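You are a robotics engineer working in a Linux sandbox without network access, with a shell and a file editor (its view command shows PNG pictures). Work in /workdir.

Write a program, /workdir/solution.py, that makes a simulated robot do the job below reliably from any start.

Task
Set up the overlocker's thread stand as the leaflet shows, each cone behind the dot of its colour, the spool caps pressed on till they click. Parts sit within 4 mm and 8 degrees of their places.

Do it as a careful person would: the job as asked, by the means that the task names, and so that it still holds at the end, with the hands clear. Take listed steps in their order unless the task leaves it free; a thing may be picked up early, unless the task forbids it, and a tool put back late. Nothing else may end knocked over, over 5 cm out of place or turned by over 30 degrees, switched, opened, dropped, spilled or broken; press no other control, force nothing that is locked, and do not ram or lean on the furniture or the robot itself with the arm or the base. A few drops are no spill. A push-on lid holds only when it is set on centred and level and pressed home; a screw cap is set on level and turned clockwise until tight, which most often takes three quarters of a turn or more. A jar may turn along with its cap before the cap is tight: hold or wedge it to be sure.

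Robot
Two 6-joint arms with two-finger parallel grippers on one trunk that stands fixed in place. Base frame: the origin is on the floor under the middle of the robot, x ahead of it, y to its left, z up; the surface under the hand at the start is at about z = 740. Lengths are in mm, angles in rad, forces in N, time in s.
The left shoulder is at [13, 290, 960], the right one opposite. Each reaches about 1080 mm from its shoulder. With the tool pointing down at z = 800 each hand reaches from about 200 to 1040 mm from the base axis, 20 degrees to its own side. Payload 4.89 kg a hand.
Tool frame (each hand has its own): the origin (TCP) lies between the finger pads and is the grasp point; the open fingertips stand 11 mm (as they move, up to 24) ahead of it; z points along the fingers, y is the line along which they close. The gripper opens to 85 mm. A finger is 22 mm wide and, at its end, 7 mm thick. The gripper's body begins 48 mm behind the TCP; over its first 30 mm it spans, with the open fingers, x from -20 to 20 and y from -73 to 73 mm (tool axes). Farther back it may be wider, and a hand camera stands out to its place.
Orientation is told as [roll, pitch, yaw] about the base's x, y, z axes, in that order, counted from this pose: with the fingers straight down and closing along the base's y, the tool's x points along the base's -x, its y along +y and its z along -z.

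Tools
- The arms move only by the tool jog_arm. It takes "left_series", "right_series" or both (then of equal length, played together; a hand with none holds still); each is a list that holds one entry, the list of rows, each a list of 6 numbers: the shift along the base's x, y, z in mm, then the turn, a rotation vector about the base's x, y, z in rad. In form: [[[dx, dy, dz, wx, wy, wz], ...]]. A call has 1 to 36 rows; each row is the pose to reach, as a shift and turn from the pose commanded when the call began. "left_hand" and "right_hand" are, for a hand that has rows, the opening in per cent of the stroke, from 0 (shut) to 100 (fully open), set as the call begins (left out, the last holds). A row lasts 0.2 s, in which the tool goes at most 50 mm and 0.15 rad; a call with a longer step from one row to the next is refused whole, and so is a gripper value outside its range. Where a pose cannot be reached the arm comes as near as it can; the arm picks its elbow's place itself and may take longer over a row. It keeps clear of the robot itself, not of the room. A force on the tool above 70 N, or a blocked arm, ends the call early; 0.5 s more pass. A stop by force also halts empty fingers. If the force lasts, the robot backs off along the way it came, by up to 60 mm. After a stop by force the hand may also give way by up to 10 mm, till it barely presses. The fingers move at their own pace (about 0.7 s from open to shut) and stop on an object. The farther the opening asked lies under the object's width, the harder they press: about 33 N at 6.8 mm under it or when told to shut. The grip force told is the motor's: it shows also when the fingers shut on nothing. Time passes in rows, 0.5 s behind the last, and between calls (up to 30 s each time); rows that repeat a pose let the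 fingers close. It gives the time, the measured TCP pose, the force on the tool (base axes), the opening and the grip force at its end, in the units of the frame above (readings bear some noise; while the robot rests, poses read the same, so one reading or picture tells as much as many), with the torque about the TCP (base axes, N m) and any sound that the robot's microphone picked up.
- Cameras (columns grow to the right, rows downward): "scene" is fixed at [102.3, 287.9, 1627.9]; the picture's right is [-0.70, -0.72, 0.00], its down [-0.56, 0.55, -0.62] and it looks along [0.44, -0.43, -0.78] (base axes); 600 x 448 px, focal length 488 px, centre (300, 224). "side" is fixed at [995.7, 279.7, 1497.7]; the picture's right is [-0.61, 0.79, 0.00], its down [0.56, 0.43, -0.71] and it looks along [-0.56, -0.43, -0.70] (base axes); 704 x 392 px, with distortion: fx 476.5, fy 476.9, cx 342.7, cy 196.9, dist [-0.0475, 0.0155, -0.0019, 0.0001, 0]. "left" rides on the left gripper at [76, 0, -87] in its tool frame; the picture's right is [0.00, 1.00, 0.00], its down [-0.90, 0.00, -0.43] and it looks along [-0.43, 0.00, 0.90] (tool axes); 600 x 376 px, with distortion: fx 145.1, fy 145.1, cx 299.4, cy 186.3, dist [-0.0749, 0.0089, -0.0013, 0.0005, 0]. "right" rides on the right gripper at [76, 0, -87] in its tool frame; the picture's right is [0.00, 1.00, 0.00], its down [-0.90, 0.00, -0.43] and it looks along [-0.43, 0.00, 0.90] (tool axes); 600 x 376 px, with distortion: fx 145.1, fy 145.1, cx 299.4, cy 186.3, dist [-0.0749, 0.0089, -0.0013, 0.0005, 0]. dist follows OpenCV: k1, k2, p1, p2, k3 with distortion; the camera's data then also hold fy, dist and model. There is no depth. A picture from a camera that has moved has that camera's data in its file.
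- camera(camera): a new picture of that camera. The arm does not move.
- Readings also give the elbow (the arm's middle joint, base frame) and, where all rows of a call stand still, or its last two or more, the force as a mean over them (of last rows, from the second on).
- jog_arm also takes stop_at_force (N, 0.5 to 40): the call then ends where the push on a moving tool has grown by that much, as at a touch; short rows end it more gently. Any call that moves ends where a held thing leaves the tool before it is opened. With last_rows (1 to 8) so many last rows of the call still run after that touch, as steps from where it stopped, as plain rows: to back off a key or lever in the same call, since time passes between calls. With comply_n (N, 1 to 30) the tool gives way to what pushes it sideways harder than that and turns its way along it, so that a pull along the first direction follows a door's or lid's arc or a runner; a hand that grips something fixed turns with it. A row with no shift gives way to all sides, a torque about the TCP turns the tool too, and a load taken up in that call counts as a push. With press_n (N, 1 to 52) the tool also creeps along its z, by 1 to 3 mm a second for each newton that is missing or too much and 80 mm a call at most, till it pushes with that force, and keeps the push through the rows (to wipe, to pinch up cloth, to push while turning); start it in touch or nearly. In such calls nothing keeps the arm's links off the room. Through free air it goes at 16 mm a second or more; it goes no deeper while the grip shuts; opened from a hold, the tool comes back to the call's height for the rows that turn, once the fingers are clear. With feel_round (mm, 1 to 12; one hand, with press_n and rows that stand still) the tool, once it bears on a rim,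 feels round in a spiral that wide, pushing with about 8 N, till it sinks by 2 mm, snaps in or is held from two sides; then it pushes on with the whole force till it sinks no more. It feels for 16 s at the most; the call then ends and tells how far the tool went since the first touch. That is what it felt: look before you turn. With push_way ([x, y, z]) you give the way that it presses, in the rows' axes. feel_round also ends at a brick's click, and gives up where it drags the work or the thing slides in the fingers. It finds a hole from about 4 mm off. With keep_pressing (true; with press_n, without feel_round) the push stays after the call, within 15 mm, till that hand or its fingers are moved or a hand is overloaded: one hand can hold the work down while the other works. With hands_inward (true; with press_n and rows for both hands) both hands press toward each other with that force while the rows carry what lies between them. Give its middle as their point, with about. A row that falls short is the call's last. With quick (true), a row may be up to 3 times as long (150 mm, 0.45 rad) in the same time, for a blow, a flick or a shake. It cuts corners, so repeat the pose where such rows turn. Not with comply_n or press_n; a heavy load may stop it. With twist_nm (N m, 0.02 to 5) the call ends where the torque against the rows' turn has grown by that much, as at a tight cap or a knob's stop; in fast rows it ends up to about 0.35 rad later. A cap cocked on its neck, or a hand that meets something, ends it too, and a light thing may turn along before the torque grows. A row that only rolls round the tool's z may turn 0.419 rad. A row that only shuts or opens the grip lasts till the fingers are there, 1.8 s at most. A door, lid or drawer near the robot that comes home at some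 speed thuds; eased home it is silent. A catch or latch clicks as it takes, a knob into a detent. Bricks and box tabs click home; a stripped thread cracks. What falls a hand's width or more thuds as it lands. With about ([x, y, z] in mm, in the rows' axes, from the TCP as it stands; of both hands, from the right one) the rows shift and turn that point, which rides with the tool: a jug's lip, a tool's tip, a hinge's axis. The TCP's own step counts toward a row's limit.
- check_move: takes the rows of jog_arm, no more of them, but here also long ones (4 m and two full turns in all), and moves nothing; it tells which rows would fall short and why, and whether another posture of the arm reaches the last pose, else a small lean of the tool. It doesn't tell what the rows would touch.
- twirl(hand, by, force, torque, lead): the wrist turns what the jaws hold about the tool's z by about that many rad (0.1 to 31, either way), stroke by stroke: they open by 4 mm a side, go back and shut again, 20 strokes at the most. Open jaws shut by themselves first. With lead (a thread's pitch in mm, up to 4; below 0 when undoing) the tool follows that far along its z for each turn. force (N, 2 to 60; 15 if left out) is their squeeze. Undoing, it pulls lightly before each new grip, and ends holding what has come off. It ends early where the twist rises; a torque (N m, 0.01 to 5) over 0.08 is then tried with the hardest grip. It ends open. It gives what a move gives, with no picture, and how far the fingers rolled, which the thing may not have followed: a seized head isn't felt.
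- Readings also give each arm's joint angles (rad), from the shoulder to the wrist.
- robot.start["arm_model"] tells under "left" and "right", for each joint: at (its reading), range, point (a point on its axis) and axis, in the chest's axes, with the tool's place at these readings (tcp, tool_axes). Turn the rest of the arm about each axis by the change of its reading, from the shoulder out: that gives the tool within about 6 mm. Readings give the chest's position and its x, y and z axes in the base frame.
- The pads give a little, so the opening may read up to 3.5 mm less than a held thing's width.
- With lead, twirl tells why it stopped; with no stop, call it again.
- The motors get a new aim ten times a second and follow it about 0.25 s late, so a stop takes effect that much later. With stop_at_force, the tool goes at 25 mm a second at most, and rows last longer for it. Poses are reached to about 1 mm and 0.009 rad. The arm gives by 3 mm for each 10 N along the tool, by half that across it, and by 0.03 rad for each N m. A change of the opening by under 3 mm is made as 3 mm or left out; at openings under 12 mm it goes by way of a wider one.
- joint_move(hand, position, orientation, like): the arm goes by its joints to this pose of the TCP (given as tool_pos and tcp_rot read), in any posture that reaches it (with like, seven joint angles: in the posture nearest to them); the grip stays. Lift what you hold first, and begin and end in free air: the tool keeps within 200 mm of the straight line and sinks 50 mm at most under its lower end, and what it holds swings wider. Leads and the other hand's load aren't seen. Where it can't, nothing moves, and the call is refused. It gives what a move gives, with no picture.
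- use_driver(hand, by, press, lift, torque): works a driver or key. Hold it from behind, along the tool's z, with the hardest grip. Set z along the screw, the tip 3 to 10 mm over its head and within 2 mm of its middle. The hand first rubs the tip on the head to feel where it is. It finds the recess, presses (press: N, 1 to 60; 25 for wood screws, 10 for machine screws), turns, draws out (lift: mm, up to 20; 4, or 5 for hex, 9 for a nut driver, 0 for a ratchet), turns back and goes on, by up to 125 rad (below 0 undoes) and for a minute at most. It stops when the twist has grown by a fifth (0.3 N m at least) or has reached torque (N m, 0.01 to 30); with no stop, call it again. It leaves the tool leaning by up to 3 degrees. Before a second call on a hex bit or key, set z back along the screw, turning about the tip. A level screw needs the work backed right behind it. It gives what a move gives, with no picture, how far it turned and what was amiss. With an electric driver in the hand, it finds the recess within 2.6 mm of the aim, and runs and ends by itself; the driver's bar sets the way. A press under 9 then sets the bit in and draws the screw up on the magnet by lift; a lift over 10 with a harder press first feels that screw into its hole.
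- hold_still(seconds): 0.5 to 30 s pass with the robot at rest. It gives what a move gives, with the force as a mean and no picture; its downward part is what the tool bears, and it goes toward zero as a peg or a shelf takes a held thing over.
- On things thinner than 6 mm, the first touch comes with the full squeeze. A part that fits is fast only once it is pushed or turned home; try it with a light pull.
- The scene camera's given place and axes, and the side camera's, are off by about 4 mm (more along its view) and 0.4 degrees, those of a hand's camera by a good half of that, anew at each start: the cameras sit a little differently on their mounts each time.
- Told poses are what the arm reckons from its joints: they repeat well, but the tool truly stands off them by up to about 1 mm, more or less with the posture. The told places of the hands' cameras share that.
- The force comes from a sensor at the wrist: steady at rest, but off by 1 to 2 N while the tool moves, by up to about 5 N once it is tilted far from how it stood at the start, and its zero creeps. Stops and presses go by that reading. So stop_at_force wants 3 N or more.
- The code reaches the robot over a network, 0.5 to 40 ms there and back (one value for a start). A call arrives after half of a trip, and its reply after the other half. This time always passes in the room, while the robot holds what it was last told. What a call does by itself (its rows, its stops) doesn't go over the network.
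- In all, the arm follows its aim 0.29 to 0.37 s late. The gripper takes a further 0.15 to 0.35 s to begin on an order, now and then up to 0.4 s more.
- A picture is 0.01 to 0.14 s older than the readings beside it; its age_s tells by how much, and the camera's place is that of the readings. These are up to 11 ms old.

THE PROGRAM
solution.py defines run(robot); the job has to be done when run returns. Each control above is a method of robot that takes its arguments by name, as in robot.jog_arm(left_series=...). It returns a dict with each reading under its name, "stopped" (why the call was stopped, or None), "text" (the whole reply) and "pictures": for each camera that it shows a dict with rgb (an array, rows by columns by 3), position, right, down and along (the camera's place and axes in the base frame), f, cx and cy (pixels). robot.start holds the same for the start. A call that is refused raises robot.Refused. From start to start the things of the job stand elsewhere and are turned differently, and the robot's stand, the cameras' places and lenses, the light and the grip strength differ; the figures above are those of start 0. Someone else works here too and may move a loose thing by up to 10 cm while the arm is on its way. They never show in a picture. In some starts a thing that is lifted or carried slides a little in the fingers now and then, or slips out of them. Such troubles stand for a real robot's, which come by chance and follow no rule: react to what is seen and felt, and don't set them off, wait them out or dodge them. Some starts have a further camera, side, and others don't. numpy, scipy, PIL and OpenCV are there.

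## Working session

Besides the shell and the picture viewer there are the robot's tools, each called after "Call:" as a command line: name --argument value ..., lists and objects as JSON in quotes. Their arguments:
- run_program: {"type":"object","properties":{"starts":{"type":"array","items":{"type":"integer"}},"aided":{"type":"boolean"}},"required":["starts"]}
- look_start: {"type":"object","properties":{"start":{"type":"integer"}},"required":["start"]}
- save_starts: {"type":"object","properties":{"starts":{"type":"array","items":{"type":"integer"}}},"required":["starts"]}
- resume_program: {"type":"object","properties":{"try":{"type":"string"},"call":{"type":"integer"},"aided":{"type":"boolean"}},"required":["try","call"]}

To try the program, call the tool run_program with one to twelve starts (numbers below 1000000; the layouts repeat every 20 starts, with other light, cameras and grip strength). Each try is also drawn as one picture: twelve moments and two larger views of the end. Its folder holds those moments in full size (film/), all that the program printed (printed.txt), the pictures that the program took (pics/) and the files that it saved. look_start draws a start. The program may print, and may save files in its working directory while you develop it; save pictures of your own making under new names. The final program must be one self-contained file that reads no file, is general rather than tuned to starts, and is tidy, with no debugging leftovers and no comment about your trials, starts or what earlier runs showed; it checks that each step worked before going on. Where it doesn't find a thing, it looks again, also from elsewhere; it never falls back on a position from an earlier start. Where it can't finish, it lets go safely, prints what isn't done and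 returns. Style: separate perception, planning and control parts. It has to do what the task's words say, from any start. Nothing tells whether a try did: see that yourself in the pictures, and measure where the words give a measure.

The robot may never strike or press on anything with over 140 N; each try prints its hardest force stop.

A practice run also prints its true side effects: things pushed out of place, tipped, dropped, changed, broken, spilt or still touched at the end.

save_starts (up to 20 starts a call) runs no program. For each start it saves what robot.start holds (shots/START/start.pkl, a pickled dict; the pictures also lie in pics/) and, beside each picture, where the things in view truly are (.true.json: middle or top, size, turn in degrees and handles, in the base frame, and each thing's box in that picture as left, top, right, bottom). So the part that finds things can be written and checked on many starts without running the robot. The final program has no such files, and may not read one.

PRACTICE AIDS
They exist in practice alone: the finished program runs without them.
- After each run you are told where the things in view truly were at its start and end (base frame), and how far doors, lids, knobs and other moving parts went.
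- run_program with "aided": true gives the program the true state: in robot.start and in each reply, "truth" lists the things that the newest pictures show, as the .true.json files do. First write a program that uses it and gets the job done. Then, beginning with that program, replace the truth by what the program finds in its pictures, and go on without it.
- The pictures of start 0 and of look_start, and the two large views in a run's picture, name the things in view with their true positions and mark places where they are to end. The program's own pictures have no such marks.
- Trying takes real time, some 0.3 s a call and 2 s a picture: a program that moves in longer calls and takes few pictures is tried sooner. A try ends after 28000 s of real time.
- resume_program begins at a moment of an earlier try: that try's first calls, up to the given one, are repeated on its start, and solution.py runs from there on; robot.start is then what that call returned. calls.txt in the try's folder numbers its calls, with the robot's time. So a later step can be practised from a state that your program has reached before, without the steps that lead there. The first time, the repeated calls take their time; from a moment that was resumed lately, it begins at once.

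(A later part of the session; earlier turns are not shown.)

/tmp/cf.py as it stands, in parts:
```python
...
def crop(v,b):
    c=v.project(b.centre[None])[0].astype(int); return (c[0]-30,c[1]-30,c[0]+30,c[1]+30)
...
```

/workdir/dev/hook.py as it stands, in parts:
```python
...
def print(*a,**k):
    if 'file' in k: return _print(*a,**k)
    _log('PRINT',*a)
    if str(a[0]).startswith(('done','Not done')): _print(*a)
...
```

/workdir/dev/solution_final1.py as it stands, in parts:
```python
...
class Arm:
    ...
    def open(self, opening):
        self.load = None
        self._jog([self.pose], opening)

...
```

Call:
run_program --starts '[800,801,802,803,804,805,806,807,808,809]'

```text
start 800: the program ran to its end; ended at 656 s after 390 calls; force stops 0; side effects: none; picture: runs/057_start800/film.png
truly, at the start (base frame, mm): thread stand base middle [545.0, -140.0, 761.0], turned -90.0 degrees; spindle middle [595.0, 225.0, 797.0], turned -90.0 degrees; cone holder middle [338.0, -417.0, 762.0], turned -74.0 degrees; overlocker cone middle [395.0, 70.0, 782.0], turned -90.0 degrees; spindle middle [595.0, 180.0, 797.0], turned -90.0 degrees; cone holder middle [450.0, -508.0, 762.0], turned 163.0 degrees; overlocker cone middle [485.0, 150.0, 782.0], turned -90.0 degrees; spindle middle [595.0, 135.0, 797.0], turned -90.0 degrees; cone holder middle [636.0, -490.0, 762.0], turned -180.0 degrees; overlocker cone middle [495.0, 60.0, 782.0], turned -90.0 degrees; spindle middle [595.0, 90.0, 797.0], turned -90.0 degrees; cone holder middle [442.0, -374.0, 762.0], turned -170.0 degrees; overlocker cone middle [395.0, 160.0, 782.0], turned -90.0 degrees; square mast middle [595.0, 45.0, 824.0], turned -90.0 degrees; thread guide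 middle [401.0, -140.0, 759.0], turned -90.0 degrees; spool cap middle [550.0, -340.0, 760.0], turned -90.0 degrees
truly, at the end (base frame, mm): thread stand base middle [545.0, -140.0, 761.0], turned -90.0 degrees; spindle middle [537.0, -236.0, 803.0], turned -91.0 degrees; cone holder middle [537.0, -172.0, 786.0], turned -103.0 degrees; overlocker cone middle [537.0, -44.0, 810.0], turned -89.0 degrees; spindle middle [537.0, -172.0, 803.0], turned -91.0 degrees; cone holder middle [537.0, -44.0, 786.0], turned 127.0 degrees; overlocker cone middle [537.0, -108.0, 810.0], turned -89.0 degrees; spindle middle [537.0, -108.0, 803.0], turned -88.0 degrees; cone holder middle [537.0, -108.0, 786.0], turned 151.0 degrees; overlocker cone middle [538.0, -171.0, 810.0], turned -90.0 degrees; spindle middle [537.0, -44.0, 803.0], turned -88.0 degrees; cone holder middle [537.0, -236.0, 786.0], turned 160.0 degrees; overlocker cone middle [538.0, -236.0, 810.0], turned -89.0 degrees; square mast middle [581.0, -140.0, 830.0], turned -90.0 degrees; thread guide middle [562.0, -140.0, 899.0], turned -90.0 degrees; spool cap middle [537.0, -236.0, 848.0], turned -120.0 degrees

start 801: the program ran to its end; ended at 748 s after 459 calls; force stops 0; side effects: none; picture: runs/057_start801/film.png
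truly, at the start (base frame, mm): thread stand base middle [445.0, -90.0, 761.0], turned -90.0 degrees; spindle middle [495.0, 275.0, 797.0], turned -90.0 degrees; cone holder middle [284.0, -304.0, 762.0], turned 150.0 degrees; overlocker cone middle [295.0, 120.0, 782.0], turned -90.0 degrees; spindle middle [495.0, 230.0, 797.0], turned -90.0 degrees; cone holder middle [236.0, -397.0, 762.0], turned 150.0 degrees; overlocker cone middle [385.0, 200.0, 782.0], turned -90.0 degrees; spindle middle [495.0, 185.0, 797.0], turned -90.0 degrees; cone holder middle [396.0, -389.0, 762.0], turned -1.0 degrees; overlocker cone middle [395.0, 110.0, 782.0], turned -90.0 degrees; spindle middle [495.0, 140.0, 797.0], turned -90.0 degrees; cone holder middle [526.0, -466.0, 762.0], turned 31.0 degrees; overlocker cone middle [295.0, 210.0, 782.0], turned -90.0 degrees; square mast middle [495.0, 95.0, 824.0], turned -90.0 degrees; thread guide middle [301.0, -90.0, 759.0], turned -90.0 degrees; spool cap middle [450.0, -290.0, 760.0], turned -90.0 degrees
truly, at the end (base frame, mm): thread stand base middle [445.0, -90.0, 761.0], turned -90.0 degrees; spindle middle [437.0, -185.0, 803.0], turned -90.0 degrees; cone holder middle [437.0, -186.0, 786.0], turned 164.0 degrees; overlocker cone middle [437.0, 7.0, 810.0], turned -91.0 degrees; spindle middle [437.0, -122.0, 803.0], turned -79.0 degrees; cone holder middle [437.0, -58.0, 786.0], turned -136.0 degrees; overlocker cone middle [438.0, -58.0, 810.0], turned -120.0 degrees; spindle middle [437.0, -58.0, 803.0], turned -90.0 degrees; cone holder middle [438.0, -122.0, 786.0], turned 14.0 degrees; overlocker cone middle [438.0, -121.0, 810.0], turned -90.0 degrees; spindle middle [437.0, 6.0, 803.0], turned -74.0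 degrees; cone holder middle [437.0, 6.0, 786.0], turned 60.0 degrees; overlocker cone middle [437.0, -186.0, 810.0], turned -89.0 degrees; square mast middle [481.0, -90.0, 830.0], turned -90.0 degrees; thread guide middle [461.0, -90.0, 899.0], turned -90.0 degrees; spool cap middle [437.0, -185.0, 848.0], turned -75.0 degrees
green cone at +32 mm along the base: the green cone slipped out of the fingers
spool cap at -32 mm along the base: the spool cap is no longer there

start 802: the program ran to its end; ended at 951 s after 555 calls; force stops 0; side effects: none; picture: runs/057_start802/film.png
truly, at the start (base frame, mm): thread stand base middle [434.0, -166.0, 761.0], turned -76.0 degrees; spindle middle [495.0, 225.0, 797.0], turned -90.0 degrees; cone holder middle [378.0, -396.0, 762.0], turned -72.0 degrees; overlocker cone middle [295.0, 70.0, 782.0], turned -90.0 degrees; spindle middle [495.0, 180.0, 797.0], turned -90.0 degrees; cone holder middle [260.0, -448.0, 762.0], turned -46.0 degrees; overlocker cone middle [376.0, 159.0, 782.0], turned -172.0 degrees; spindle middle [495.0, 135.0, 797.0], turned -90.0 degrees; cone holder middle [340.0, -497.0, 762.0], turned 18.0 degrees; overlocker cone middle [395.0, 60.0, 782.0], turned -90.0 degrees; spindle middle [495.0, 90.0, 797.0], turned -90.0 degrees; cone holder middle [502.0, -518.0, 762.0], turned -97.0 degrees; overlocker cone middle [295.0, 160.0, 782.0], turned -90.0 degrees; square mast middle [495.0, 45.0, 824.0], turned -90.0 degrees; thread guide middle [301.0, -140.0, 759.0], turned -90.0 degrees; spool cap middle [440.0, -353.0, 760.0], turned 87.0 degrees
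truly, at the end (base frame, mm): thread stand base middle [434.0, -166.0, 761.0], turned -76.0 degrees; spindle middle [449.0, -261.0, 803.0], turned -89.0 degrees; cone holder middle [449.0, -261.0, 786.0], turned -87.0 degrees; overlocker cone middle [403.0, -74.0, 810.0], turned -94.0 degrees; spindle middle [434.0, -199.0, 803.0], turned -89.0 degrees; overlocker cone middle [419.0, -137.0, 810.0], turned -178.0 degrees; spindle middle [418.0, -137.0, 803.0], turned -88.0 degrees; overlocker cone middle [434.0, -198.0, 810.0], turned -90.0 degrees; spindle middle [403.0, -74.0, 803.0], turned -90.0 degrees; cone holder middle [404.0, -74.0, 786.0], turned -113.0 degrees; overlocker cone middle [449.0, -261.0, 810.0], turned -94.0 degrees; square mast middle [469.0, -158.0, 830.0], turned -76.0 degrees; thread guide middle [450.0, -162.0, 899.0], turned -77.0 degrees; spool cap middle [449.0, -261.0, 848.0], turned 72.0 degrees; spool cap middle [418.0, -137.0, 848.0], turned -65.0 degrees; spool cap middle [434.0, -199.0, 848.0], turned -88.0 degrees
blue cone at -96 mm along the base: the blue cone slipped out of the fingers
green cone at +32 mm along the base: the green cone has shifted in the fingers
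green cone at +32 mm along the base: no viewpoint is in reach
yellow cone at +96 mm along the base: the yellow cone slipped out of the fingers

start 803: the program ran to its end; ended at 666 s after 396 calls; force stops 0; side effects: none; picture: runs/057_start803/film.png
truly, at the start (base frame, mm): thread stand base middle [495.0, -40.0, 761.0], turned -90.0 degrees; spindle middle [545.0, 325.0, 797.0], turned -90.0 degrees; cone holder middle [290.0, -307.0, 762.0], turned -179.0 degrees; overlocker cone middle [345.0, 170.0, 782.0], turned -90.0 degrees; spindle middle [545.0, 280.0, 797.0], turned -90.0 degrees; cone holder middle [549.0, -389.0, 762.0], turned -147.0 degrees; overlocker cone middle [470.0, 249.0, 782.0], turned -5.0 degrees; spindle middle [545.0, 235.0, 797.0], turned -90.0 degrees; cone holder middle [368.0, -247.0, 762.0], turned -12.0 degrees; overlocker cone middle [445.0, 160.0, 782.0], turned -90.0 degrees; spindle middle [545.0, 190.0, 797.0], turned -90.0 degrees; cone holder middle [396.0, -399.0, 762.0], turned -123.0 degrees; overlocker cone middle [330.0, 243.0, 782.0], turned 19.0 degrees; square mast middle [545.0, 145.0, 824.0], turned -90.0 degrees; thread guide middle [364.0, 19.0, 759.0], turned -90.0 degrees; spool cap middle [500.0, -240.0, 760.0], turned -90.0 degrees
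truly, at the end (base frame, mm): thread stand base middle [495.0, -40.0, 761.0], turned -90.0 degrees; spindle middle [487.0, -136.0, 803.0], turned -90.0 degrees; overlocker cone middle [487.0, 57.0, 810.0], turned -90.0 degrees; spindle middle [487.0, -72.0, 803.0], turned -90.0 degrees; cone holder middle [487.0, -8.0, 786.0], turned -117.0 degrees; overlocker cone middle [487.0, -7.0, 810.0], turned -5.0 degrees; spindle middle [487.0, -8.0, 803.0], turned -90.0 degrees; overlocker cone middle [487.0, -71.0, 810.0], turned -90.0 degrees; spindle middle [487.0, 56.0, 803.0], turned -90.0 degrees; cone holder middle [487.0, 56.0, 786.0], turned -107.0 degrees; overlocker cone middle [487.0, -136.0, 810.0], turned 18.0 degrees; square mast middle [531.0, -40.0, 830.0], turned -90.0 degrees; thread guide middle [512.0, -40.0, 899.0], turned -90.0 degrees; spool cap middle [487.0, -136.0, 848.0], turned -60.0 degrees; spool cap middle [487.0, -8.0, 848.0], turned -75.0 degrees; spool cap middle [487.0, -72.0, 848.0], turned -60.0 degrees

start 804: the program ran to its end; ended at 738 s after 453 calls; force stops 0; side effects: none; picture: runs/057_start804/film.png
truly, at the start (base frame, mm): thread stand base middle [495.0, -40.0, 761.0], turned -90.0 degrees; spindle middle [545.0, 325.0, 797.0], turned -90.0 degrees; cone holder middle [279.0, -253.0, 761.0], turned -57.0 degrees; overlocker cone middle [345.0, 170.0, 782.0], turned -90.0 degrees; spindle middle [545.0, 280.0, 797.0], turned -90.0 degrees; cone holder middle [376.0, -328.0, 762.0], turned -38.0 degrees; overlocker cone middle [464.0, 250.0, 782.0], turned 115.0 degrees; spindle middle [545.0, 235.0, 797.0], turned -90.0 degrees; cone holder middle [377.0, -254.0, 762.0], turned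 159.0 degrees; overlocker cone middle [445.0, 160.0, 782.0], turned -90.0 degrees; spindle middle [545.0, 190.0, 797.0], turned -90.0 degrees; cone holder middle [485.0, -380.0, 762.0], turned -125.0 degrees; overlocker cone middle [330.0, 252.0, 782.0], turned -169.0 degrees; square mast middle [545.0, 145.0, 824.0], turned -90.0 degrees; thread guide middle [383.0, -33.0, 759.0], turned -98.0 degrees; spool cap middle [500.0, -240.0, 760.0], turned -90.0 degrees
truly, at the end (base frame, mm): thread stand base middle [495.0, -40.0, 761.0], turned -90.0 degrees; spindle middle [487.0, -136.0, 803.0], turned -88.0 degrees; cone holder middle [488.0, -72.0, 786.0], turned 22.0 degrees; overlocker cone middle [488.0, 57.0, 810.0], turned -90.0 degrees; spindle middle [487.0, -72.0, 803.0], turned -89.0 degrees; cone holder middle [487.0, -8.0, 786.0], turned -38.0 degrees; overlocker cone middle [487.0, -7.0, 810.0], turned 114.0 degrees; spindle middle [487.0, -8.0, 803.0], turned -91.0 degrees; cone holder middle [488.0, -137.0, 786.0], turned 173.0 degrees; overlocker cone middle [489.0, -71.0, 810.0], turned -89.0 degrees; spindle middle [487.0, 56.0, 803.0], turned -89.0 degrees; cone holder middle [488.0, 56.0, 786.0], turned -94.0 degrees; overlocker cone middle [488.0, -136.0, 810.0], turned -169.0 degrees; square mast middle [531.0, -39.0, 830.0], turned -90.0 degrees; thread guide middle [512.0, -40.0, 899.0], turned -89.0 degrees; spool cap middle [487.0, -136.0, 848.0], turned -90.0 degrees
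spool cap at -32 mm along the base: the spool cap is no longer there

start 805: the program ran to its end; ended at 694 s after 430 calls; force stops 0; side effects: none; picture: runs/057_start805/film.png
truly, at the start (base frame, mm): thread stand base middle [545.0, -40.0, 761.0], turned -90.0 degrees; spindle middle [595.0, 325.0, 797.0], turned -90.0 degrees; cone holder middle [327.0, -301.0, 760.0], turned 73.0 degrees; overlocker cone middle [395.0, 170.0, 782.0], turned -90.0 degrees; spindle middle [595.0, 280.0, 797.0], turned -90.0 degrees; cone holder middle [606.0, -390.0, 762.0], turned 78.0 degrees; overlocker cone middle [482.0, 236.0, 782.0], turned 127.0 degrees; spindle middle [595.0, 235.0, 797.0], turned -90.0 degrees; cone holder middle [369.0, -386.0, 762.0], turned -26.0 degrees; overlocker cone middle [506.0, 145.0, 782.0], turned 43.0 degrees; spindle middle [595.0, 190.0, 797.0], turned -90.0 degrees; cone holder middle [497.0, -361.0, 762.0], turned 121.0 degrees; overlocker cone middle [395.0, 260.0, 782.0], turned -90.0 degrees; square mast middle [595.0, 145.0, 824.0], turned -90.0 degrees; thread guide middle [401.0, -40.0, 759.0], turned -90.0 degrees; spool cap middle [550.0, -240.0, 760.0], turned -90.0 degrees
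truly, at the end (base frame, mm): thread stand base middle [545.0, -40.0, 761.0], turned -90.0 degrees; spindle middle [537.0, -136.0, 803.0], turned -90.0 degrees; cone holder middle [537.0, -136.0, 786.0], turned 128.0 degrees; overlocker cone middle [537.0, 56.0, 810.0], turned -91.0 degrees; spindle middle [537.0, -72.0, 803.0], turned -89.0 degrees; cone holder middle [537.0, -8.0, 786.0], turned 48.0 degrees; overlocker cone middle [537.0, -8.0, 810.0], turned 128.0 degrees; spindle middle [537.0, -8.0, 803.0], turned -90.0 degrees; cone holder middle [537.0, 56.0, 786.0], turned -26.0 degrees; overlocker cone middle [537.0, -72.0, 810.0], turned 74.0 degrees; spindle middle [537.0, 56.0, 803.0], turned -90.0 degrees; cone holder middle [538.0, -72.0, 786.0], turned 150.0 degrees; overlocker cone middle [538.0, -136.0, 810.0], turned -89.0 degrees; square mast middle [581.0, -40.0, 830.0], turned -90.0 degrees; thread guide middle [562.0, -40.0, 899.0], turned -91.0 degrees; spool cap middle [537.0, -136.0, 848.0], turned -90.0 degrees

start 806: the program ran to its end; ended at 790 s after 478 calls; force stops 0; side effects: none; picture: runs/057_start806/film.png
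truly, at the start (base frame, mm): thread stand base middle [745.0, 10.0, 761.0], turned -90.0 degrees; spindle middle [795.0, 375.0, 797.0], turned -90.0 degrees; cone holder middle [626.0, -205.0, 762.0], turned 141.0 degrees; overlocker cone middle [595.0, 220.0, 782.0], turned -90.0 degrees; spindle middle [795.0, 330.0, 797.0], turned -90.0 degrees; cone holder middle [606.0, -333.0, 762.0], turned -158.0 degrees; overlocker cone middle [705.0, 290.0, 782.0], turned 46.0 degrees; spindle middle [795.0, 285.0, 797.0], turned -90.0 degrees; cone holder middle [759.0, -356.0, 762.0], turned 139.0 degrees; overlocker cone middle [695.0, 210.0, 782.0], turned -90.0 degrees; spindle middle [795.0, 240.0, 797.0], turned -90.0 degrees; cone holder middle [524.0, -265.0, 759.0], turned 61.0 degrees; overlocker cone middle [595.0, 310.0, 782.0], turned -90.0 degrees; square mast middle [795.0, 195.0, 824.0], turned -90.0 degrees; thread guide middle [601.0, 10.0, 759.0], turned -90.0 degrees; spool cap middle [750.0, -190.0, 760.0], turned -90.0 degrees
truly, at the end (base frame, mm): thread stand base middle [745.0, 10.0, 761.0], turned -90.0 degrees; spindle middle [737.0, -86.0, 803.0], turned -39.0 degrees; cone holder middle [737.0, -86.0, 786.0], turned 126.0 degrees; overlocker cone middle [739.0, 106.0, 810.0], turned -90.0 degrees; spindle middle [737.0, -22.0, 803.0], turned -90.0 degrees; cone holder middle [738.0, 106.0, 786.0], turned -143.0 degrees; overlocker cone middle [738.0, 42.0, 810.0], turned 45.0 degrees; spindle middle [737.0, 42.0, 803.0], turned -98.0 degrees; cone holder middle [738.0, 42.0, 786.0], turned -171.0 degrees; overlocker cone middle [738.0, -22.0, 810.0], turned -90.0 degrees; spindle middle [737.0, 106.0, 803.0], turned -91.0 degrees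; cone holder middle [737.0, -22.0, 786.0], turned 158.0 degrees; overlocker cone middle [736.0, -86.0, 810.0], turned -90.0 degrees; square mast middle [780.0, 10.0, 830.0], turned -90.0 degrees; thread guide middle [759.0, 10.0, 899.0], turned -90.0 degrees; spool cap middle [737.0, -86.0, 848.0], turned -90.0 degrees
spindle at -96 mm along the base: the spindle slipped out of the fingers

start 807: the program ran to its end; ended at 676 s after 408 calls; force stops 0; side effects: none; picture: runs/057_start807/film.png
truly, at the start (base frame, mm): thread stand base middle [645.0, 10.0, 761.0], turned -90.0 degrees; spindle middle [695.0, 375.0, 797.0], turned -90.0 degrees; cone holder middle [558.0, -246.0, 762.0], turned 10.0 degrees; overlocker cone middle [495.0, 220.0, 782.0], turned -90.0 degrees; spindle middle [695.0, 330.0, 797.0], turned -90.0 degrees; cone holder middle [474.0, -257.0, 762.0], turned 101.0 degrees; overlocker cone middle [585.0, 300.0, 782.0], turned -90.0 degrees; spindle middle [695.0, 285.0, 797.0], turned -90.0 degrees; cone holder middle [738.0, -359.0, 762.0], turned -94.0 degrees; overlocker cone middle [595.0, 210.0, 782.0], turned -90.0 degrees; spindle middle [695.0, 240.0, 797.0], turned -90.0 degrees; cone holder middle [546.0, -367.0, 762.0], turned 169.0 degrees; overlocker cone middle [498.0, 324.0, 782.0], turned 8.0 degrees; square mast middle [695.0, 195.0, 824.0], turned -90.0 degrees; thread guide middle [501.0, 10.0, 759.0], turned -90.0 degrees; spool cap middle [650.0, -190.0, 760.0], turned -90.0 degrees
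truly, at the end (base frame, mm): thread stand base middle [645.0, 10.0, 761.0], turned -90.0 degrees; spindle middle [637.0, -86.0, 803.0], turned -90.0 degrees; cone holder middle [637.0, -86.0, 786.0], turned 25.0 degrees; overlocker cone middle [637.0, 106.0, 810.0], turned -89.0 degrees; spindle middle [637.0, -22.0, 803.0], turned -90.0 degrees; cone holder middle [637.0, -22.0, 786.0], turned 116.0 degrees; overlocker cone middle [636.0, 43.0, 810.0], turned -90.0 degrees; spindle middle [637.0, 42.0, 803.0], turned -89.0 degrees; cone holder middle [637.0, 42.0, 786.0], turned -79.0 degrees; overlocker cone middle [637.0, -22.0, 810.0], turned -90.0 degrees; spindle middle [637.0, 106.0, 803.0], turned -88.0 degrees; cone holder middle [637.0, 106.0, 786.0], turned -161.0 degrees; overlocker cone middle [637.0, -86.0, 810.0], turned 8.0 degrees; square mast middle [681.0, 11.0, 830.0], turned -90.0 degrees; thread guide middle [661.0, 11.0, 899.0], turned -90.0 degrees; spool cap middle [637.0, -86.0, 848.0], turned -90.0 degrees

start 808: the program ran to its end; ended at 664 s after 394 calls; force stops 0; side effects: none; picture: runs/057_start808/film.png
truly, at the start (base frame, mm): thread stand base middle [495.0, -90.0, 761.0], turned -90.0 degrees; spindle middle [545.0, 275.0, 797.0], turned -90.0 degrees; cone holder middle [390.0, -449.0, 762.0], turned -28.0 degrees; overlocker cone middle [345.0, 120.0, 782.0], turned -90.0 degrees; spindle middle [545.0, 230.0, 797.0], turned -90.0 degrees; cone holder middle [292.0, -421.0, 762.0], turned -67.0 degrees; overlocker cone middle [452.0, 207.0, 782.0], turned -157.0 degrees; spindle middle [545.0, 185.0, 797.0], turned -90.0 degrees; cone holder middle [375.0, -302.0, 762.0], turned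 20.0 degrees; overlocker cone middle [429.0, 94.0, 782.0], turned 168.0 degrees; spindle middle [545.0, 140.0, 797.0], turned -90.0 degrees; cone holder middle [465.0, -418.0, 762.0], turned 70.0 degrees; overlocker cone middle [345.0, 210.0, 782.0], turned -90.0 degrees; square mast middle [545.0, 95.0, 824.0], turned -90.0 degrees; thread guide middle [369.0, -64.0, 759.0], turned -81.0 degrees; spool cap middle [500.0, -290.0, 760.0], turned -90.0 degrees
truly, at the end (base frame, mm): thread stand base middle [495.0, -90.0, 761.0], turned -90.0 degrees; spindle middle [487.0, -186.0, 803.0], turned -90.0 degrees; cone holder middle [487.0, -58.0, 786.0], turned 5.0 degrees; overlocker cone middle [487.0, 7.0, 810.0], turned -89.0 degrees; spindle middle [487.0, -122.0, 803.0], turned -90.0 degrees; cone holder middle [487.0, 6.0, 786.0], turned -7.0 degrees; overlocker cone middle [487.0, -57.0, 810.0], turned -157.0 degrees; spindle middle [487.0, -58.0, 803.0], turned -90.0 degrees; cone holder middle [487.0, -186.0, 786.0], turned 51.0 degrees; overlocker cone middle [487.0, -122.0, 810.0], turned 167.0 degrees; spindle middle [487.0, 6.0, 803.0], turned -88.0 degrees; cone holder middle [487.0, -122.0, 786.0], turned 99.0 degrees; overlocker cone middle [487.0, -186.0, 810.0], turned -90.0 degrees; square mast middle [531.0, -90.0, 830.0], turned -91.0 degrees; thread guide middle [511.0, -90.0, 899.0], turned -90.0 degrees; spool cap middle [487.0, -186.0, 848.0], turned -75.0 degrees

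start 809: the program ran to its end; ended at 662 s after 401 calls; force stops 0; side effects: none; picture: runs/057_start809/film.png
truly, at the start (base frame, mm): thread stand base middle [444.0, 52.0, 761.0], turned -90.0 degrees; spindle middle [492.0, 418.0, 797.0], turned -90.0 degrees; cone holder middle [274.0, -314.0, 762.0], turned 141.0 degrees; overlocker cone middle [287.0, 280.0, 782.0], turned -59.0 degrees; spindle middle [492.0, 373.0, 797.0], turned -90.0 degrees; cone holder middle [353.0, -317.0, 762.0], turned -20.0 degrees; overlocker cone middle [418.0, 343.0, 782.0], turned 99.0 degrees; spindle middle [493.0, 328.0, 797.0], turned -90.0 degrees; cone holder middle [439.0, -296.0, 762.0], turned 135.0 degrees; overlocker cone middle [393.0, 252.0, 782.0], turned -90.0 degrees; spindle middle [493.0, 283.0, 797.0], turned -90.0 degrees; cone holder middle [528.0, -309.0, 762.0], turned 141.0 degrees; overlocker cone middle [293.0, 352.0, 782.0], turned -90.0 degrees; square mast middle [493.0, 238.0, 824.0], turned -90.0 degrees; thread guide middle [300.0, 52.0, 759.0], turned -90.0 degrees; spool cap middle [450.0, -147.0, 760.0], turned -90.0 degrees
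truly, at the end (base frame, mm): thread stand base middle [444.0, 53.0, 761.0], turned -90.0 degrees; spindle middle [436.0, -44.0, 803.0], turned -90.0 degrees; cone holder middle [436.0, 149.0, 786.0], turned -159.0 degrees; overlocker cone middle [435.0, 149.0, 810.0], turned -58.0 degrees; spindle middle [436.0, 21.0, 803.0], turned -90.0 degrees; cone holder middle [436.0, 85.0, 786.0], turned -6.0 degrees; overlocker cone middle [436.0, 85.0, 810.0], turned 101.0 degrees; spindle middle [436.0, 84.0, 803.0], turned -90.0 degrees; cone holder middle [436.0, -44.0, 786.0], turned 120.0 degrees; overlocker cone middle [436.0, 21.0, 810.0], turned -89.0 degrees; spindle middle [435.0, 148.0, 803.0], turned -90.0 degrees; cone holder middle [436.0, 21.0, 786.0], turned 173.0 degrees; overlocker cone middle [436.0, -43.0, 810.0], turned -105.0 degrees; square mast middle [480.0, 52.0, 830.0], turned -90.0 degrees; thread guide middle [460.0, 53.0, 899.0], turned -90.0 degrees; spool cap middle [436.0, -44.0, 848.0], turned -74.0 degrees
```

```bash
cd /workdir; ls runs/057_start802 runs/057_start802/film; ls runs/057_start802/pics | tail -5; cat runs/057_start80*/printed.txt; python -c "
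from PIL import Image
import glob
for f in sorted(glob.glob('runs/057_start802/film/*')): 
    try: print(f, Image.open(f).size)
    except Exception as e: print(f)
"
```

```text
runs/057_start802:
calls.txt
film
film.png
pics
printed.txt
solution.py

runs/057_start802/film:
00_0s.png
01_29s.png
02_69s.png
03_125s.png
04_171s.png
05_219s.png
06_305s.png
07_378s.png
08_473s.png
09_614s.png
10_847s.png
11_951s.png
595_right.png
599_right.json
599_right.png
602_right.json
602_right.png
green cone at +32 mm along the base: the green cone slipped out of the fingers
spool cap at -32 mm along the base: the spool cap is no longer there
blue cone at -96 mm along the base: the blue cone slipped out of the fingers
green cone at +32 mm along the base: the green cone has shifted in the fingers
green cone at +32 mm along the base: no viewpoint is in reach
yellow cone at +96 mm along the base: the yellow cone slipped out of the fingers
spool cap at -32 mm along the base: the spool cap is no longer there
spindle at -96 mm along the base: the spindle slipped out of the fingers
runs/057_start802/film/00_0s.png (640, 400)
runs/057_start802/film/01_29s.png (640, 400)
runs/057_start802/film/02_69s.png (640, 400)
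runs/057_start802/film/03_125s.png (640, 400)
runs/057_start802/film/04_171s.png (640, 400)
runs/057_start802/film/05_219s.png (640, 400)
runs/057_start802/film/06_305s.png (640, 400)
runs/057_start802/film/07_378s.png (640, 400)
runs/057_start802/film/08_473s.png (640, 400)
runs/057_start802/film/09_614s.png (640, 400)
runs/057_start802/film/10_847s.png (640, 400)
runs/057_start802/film/11_951s.png (640, 400)
```

View /workdir/runs/057_start802/film.png

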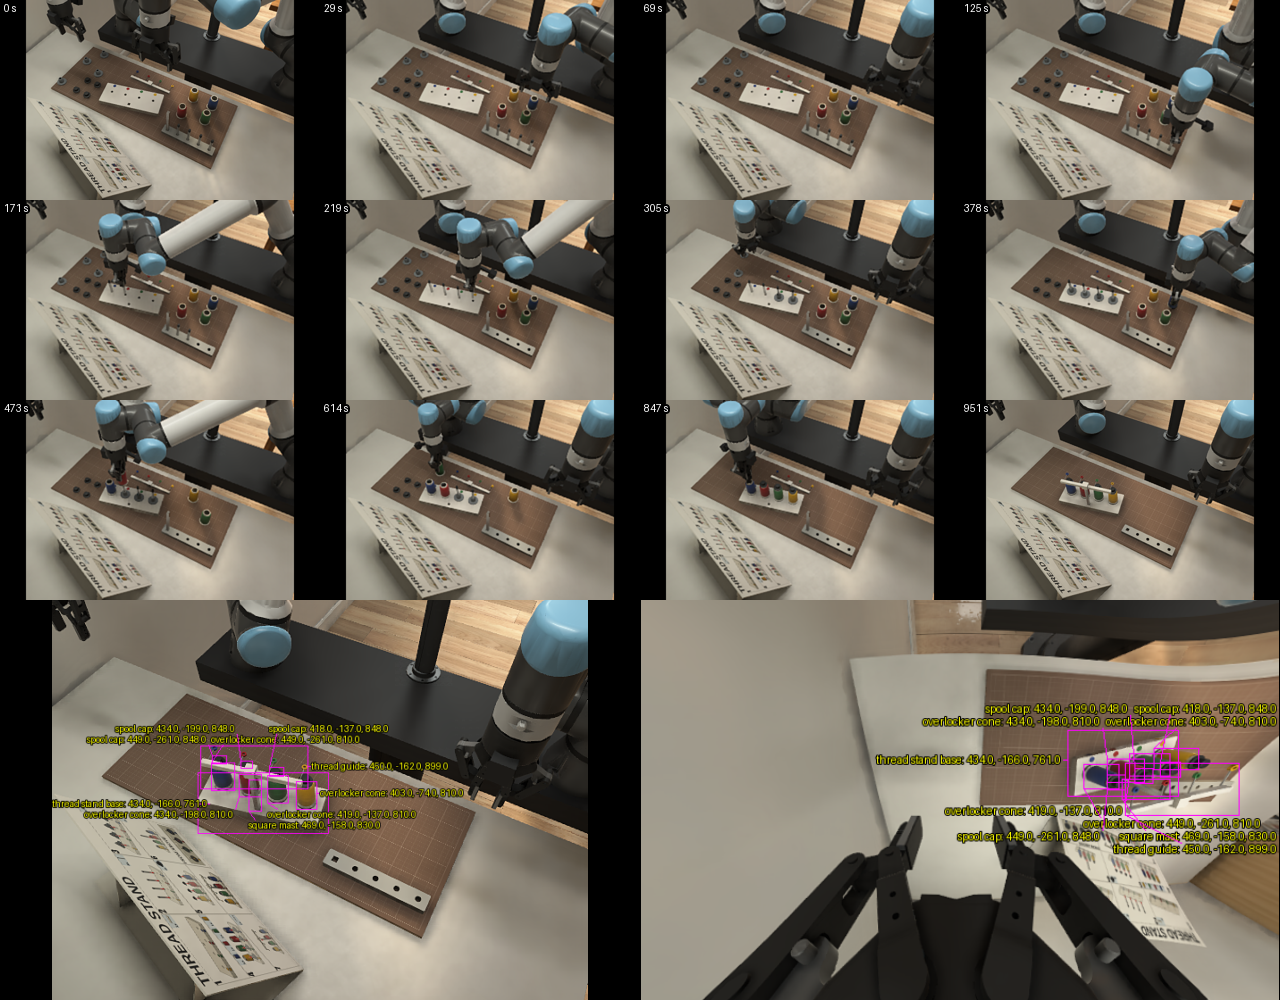

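```bash
cd /workdir; head -5 runs/057_start802/calls.txt | cut -c1-200; for r in runs/057_start80*; do echo $r snaps $(grep -c snap $r/calls.txt) thuds $(grep -c thud $r/calls.txt); done
cat > dev/ends.py <<'E'
import sys, glob, re
from PIL import Image, ImageDraw
runs = sorted(glob.glob('/workdir/runs/%s_start*' % sys.argv[1]))
W, H = 380, 260
sheet = Image.new('RGB', (W * 4, H * ((2 * len(runs) + 3) // 4)))
for i, r in enumerate(runs):
    last = sorted(glob.glob(r + '/pics/*.png'), key=lambda f: int(re.findall(r'(\d+)_\w+\.png', f)[0]))[-1]
    a = Image.open(last).convert('RGB').crop((170, 60, 430, 238)).resize((W, H), Image.LANCZOS)
    b = Image.open(sorted(glob.glob(r + '/film/*.png'))[-1]).convert('RGB').crop((110, 60, 520, 340)).resize((W, H), Image.LANCZOS)
    for k, im in enumerate((b, a)):
        ImageDraw.Draw(im).text((4, 4), r.split('/')[-1], fill='yellow')
        j = 2 * i + k
        sheet.paste(im, (W * (j % 4), H * (j // 4)))
sheet.save('/workdir/pics/a.png')
E
python dev/ends.py 057
```

```text
1 3.3 s jog_arm
2 3.4 s camera
3 6.0 s jog_arm
4 6.0 s camera
5 10.6 s jog_arm
runs/057_start800 snaps 0 thuds 0
runs/057_start801 snaps 0 thuds 0
runs/057_start802 snaps 0 thuds 0
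runs/057_start803 snaps 0 thuds 0
runs/057_start804 snaps 0 thuds 0
runs/057_start805 snaps 0 thuds 0
runs/057_start806 snaps 0 thuds 0
runs/057_start807 snaps 0 thuds 0
runs/057_start808 snaps 0 thuds 0
runs/057_start809 snaps 0 thuds 0
```

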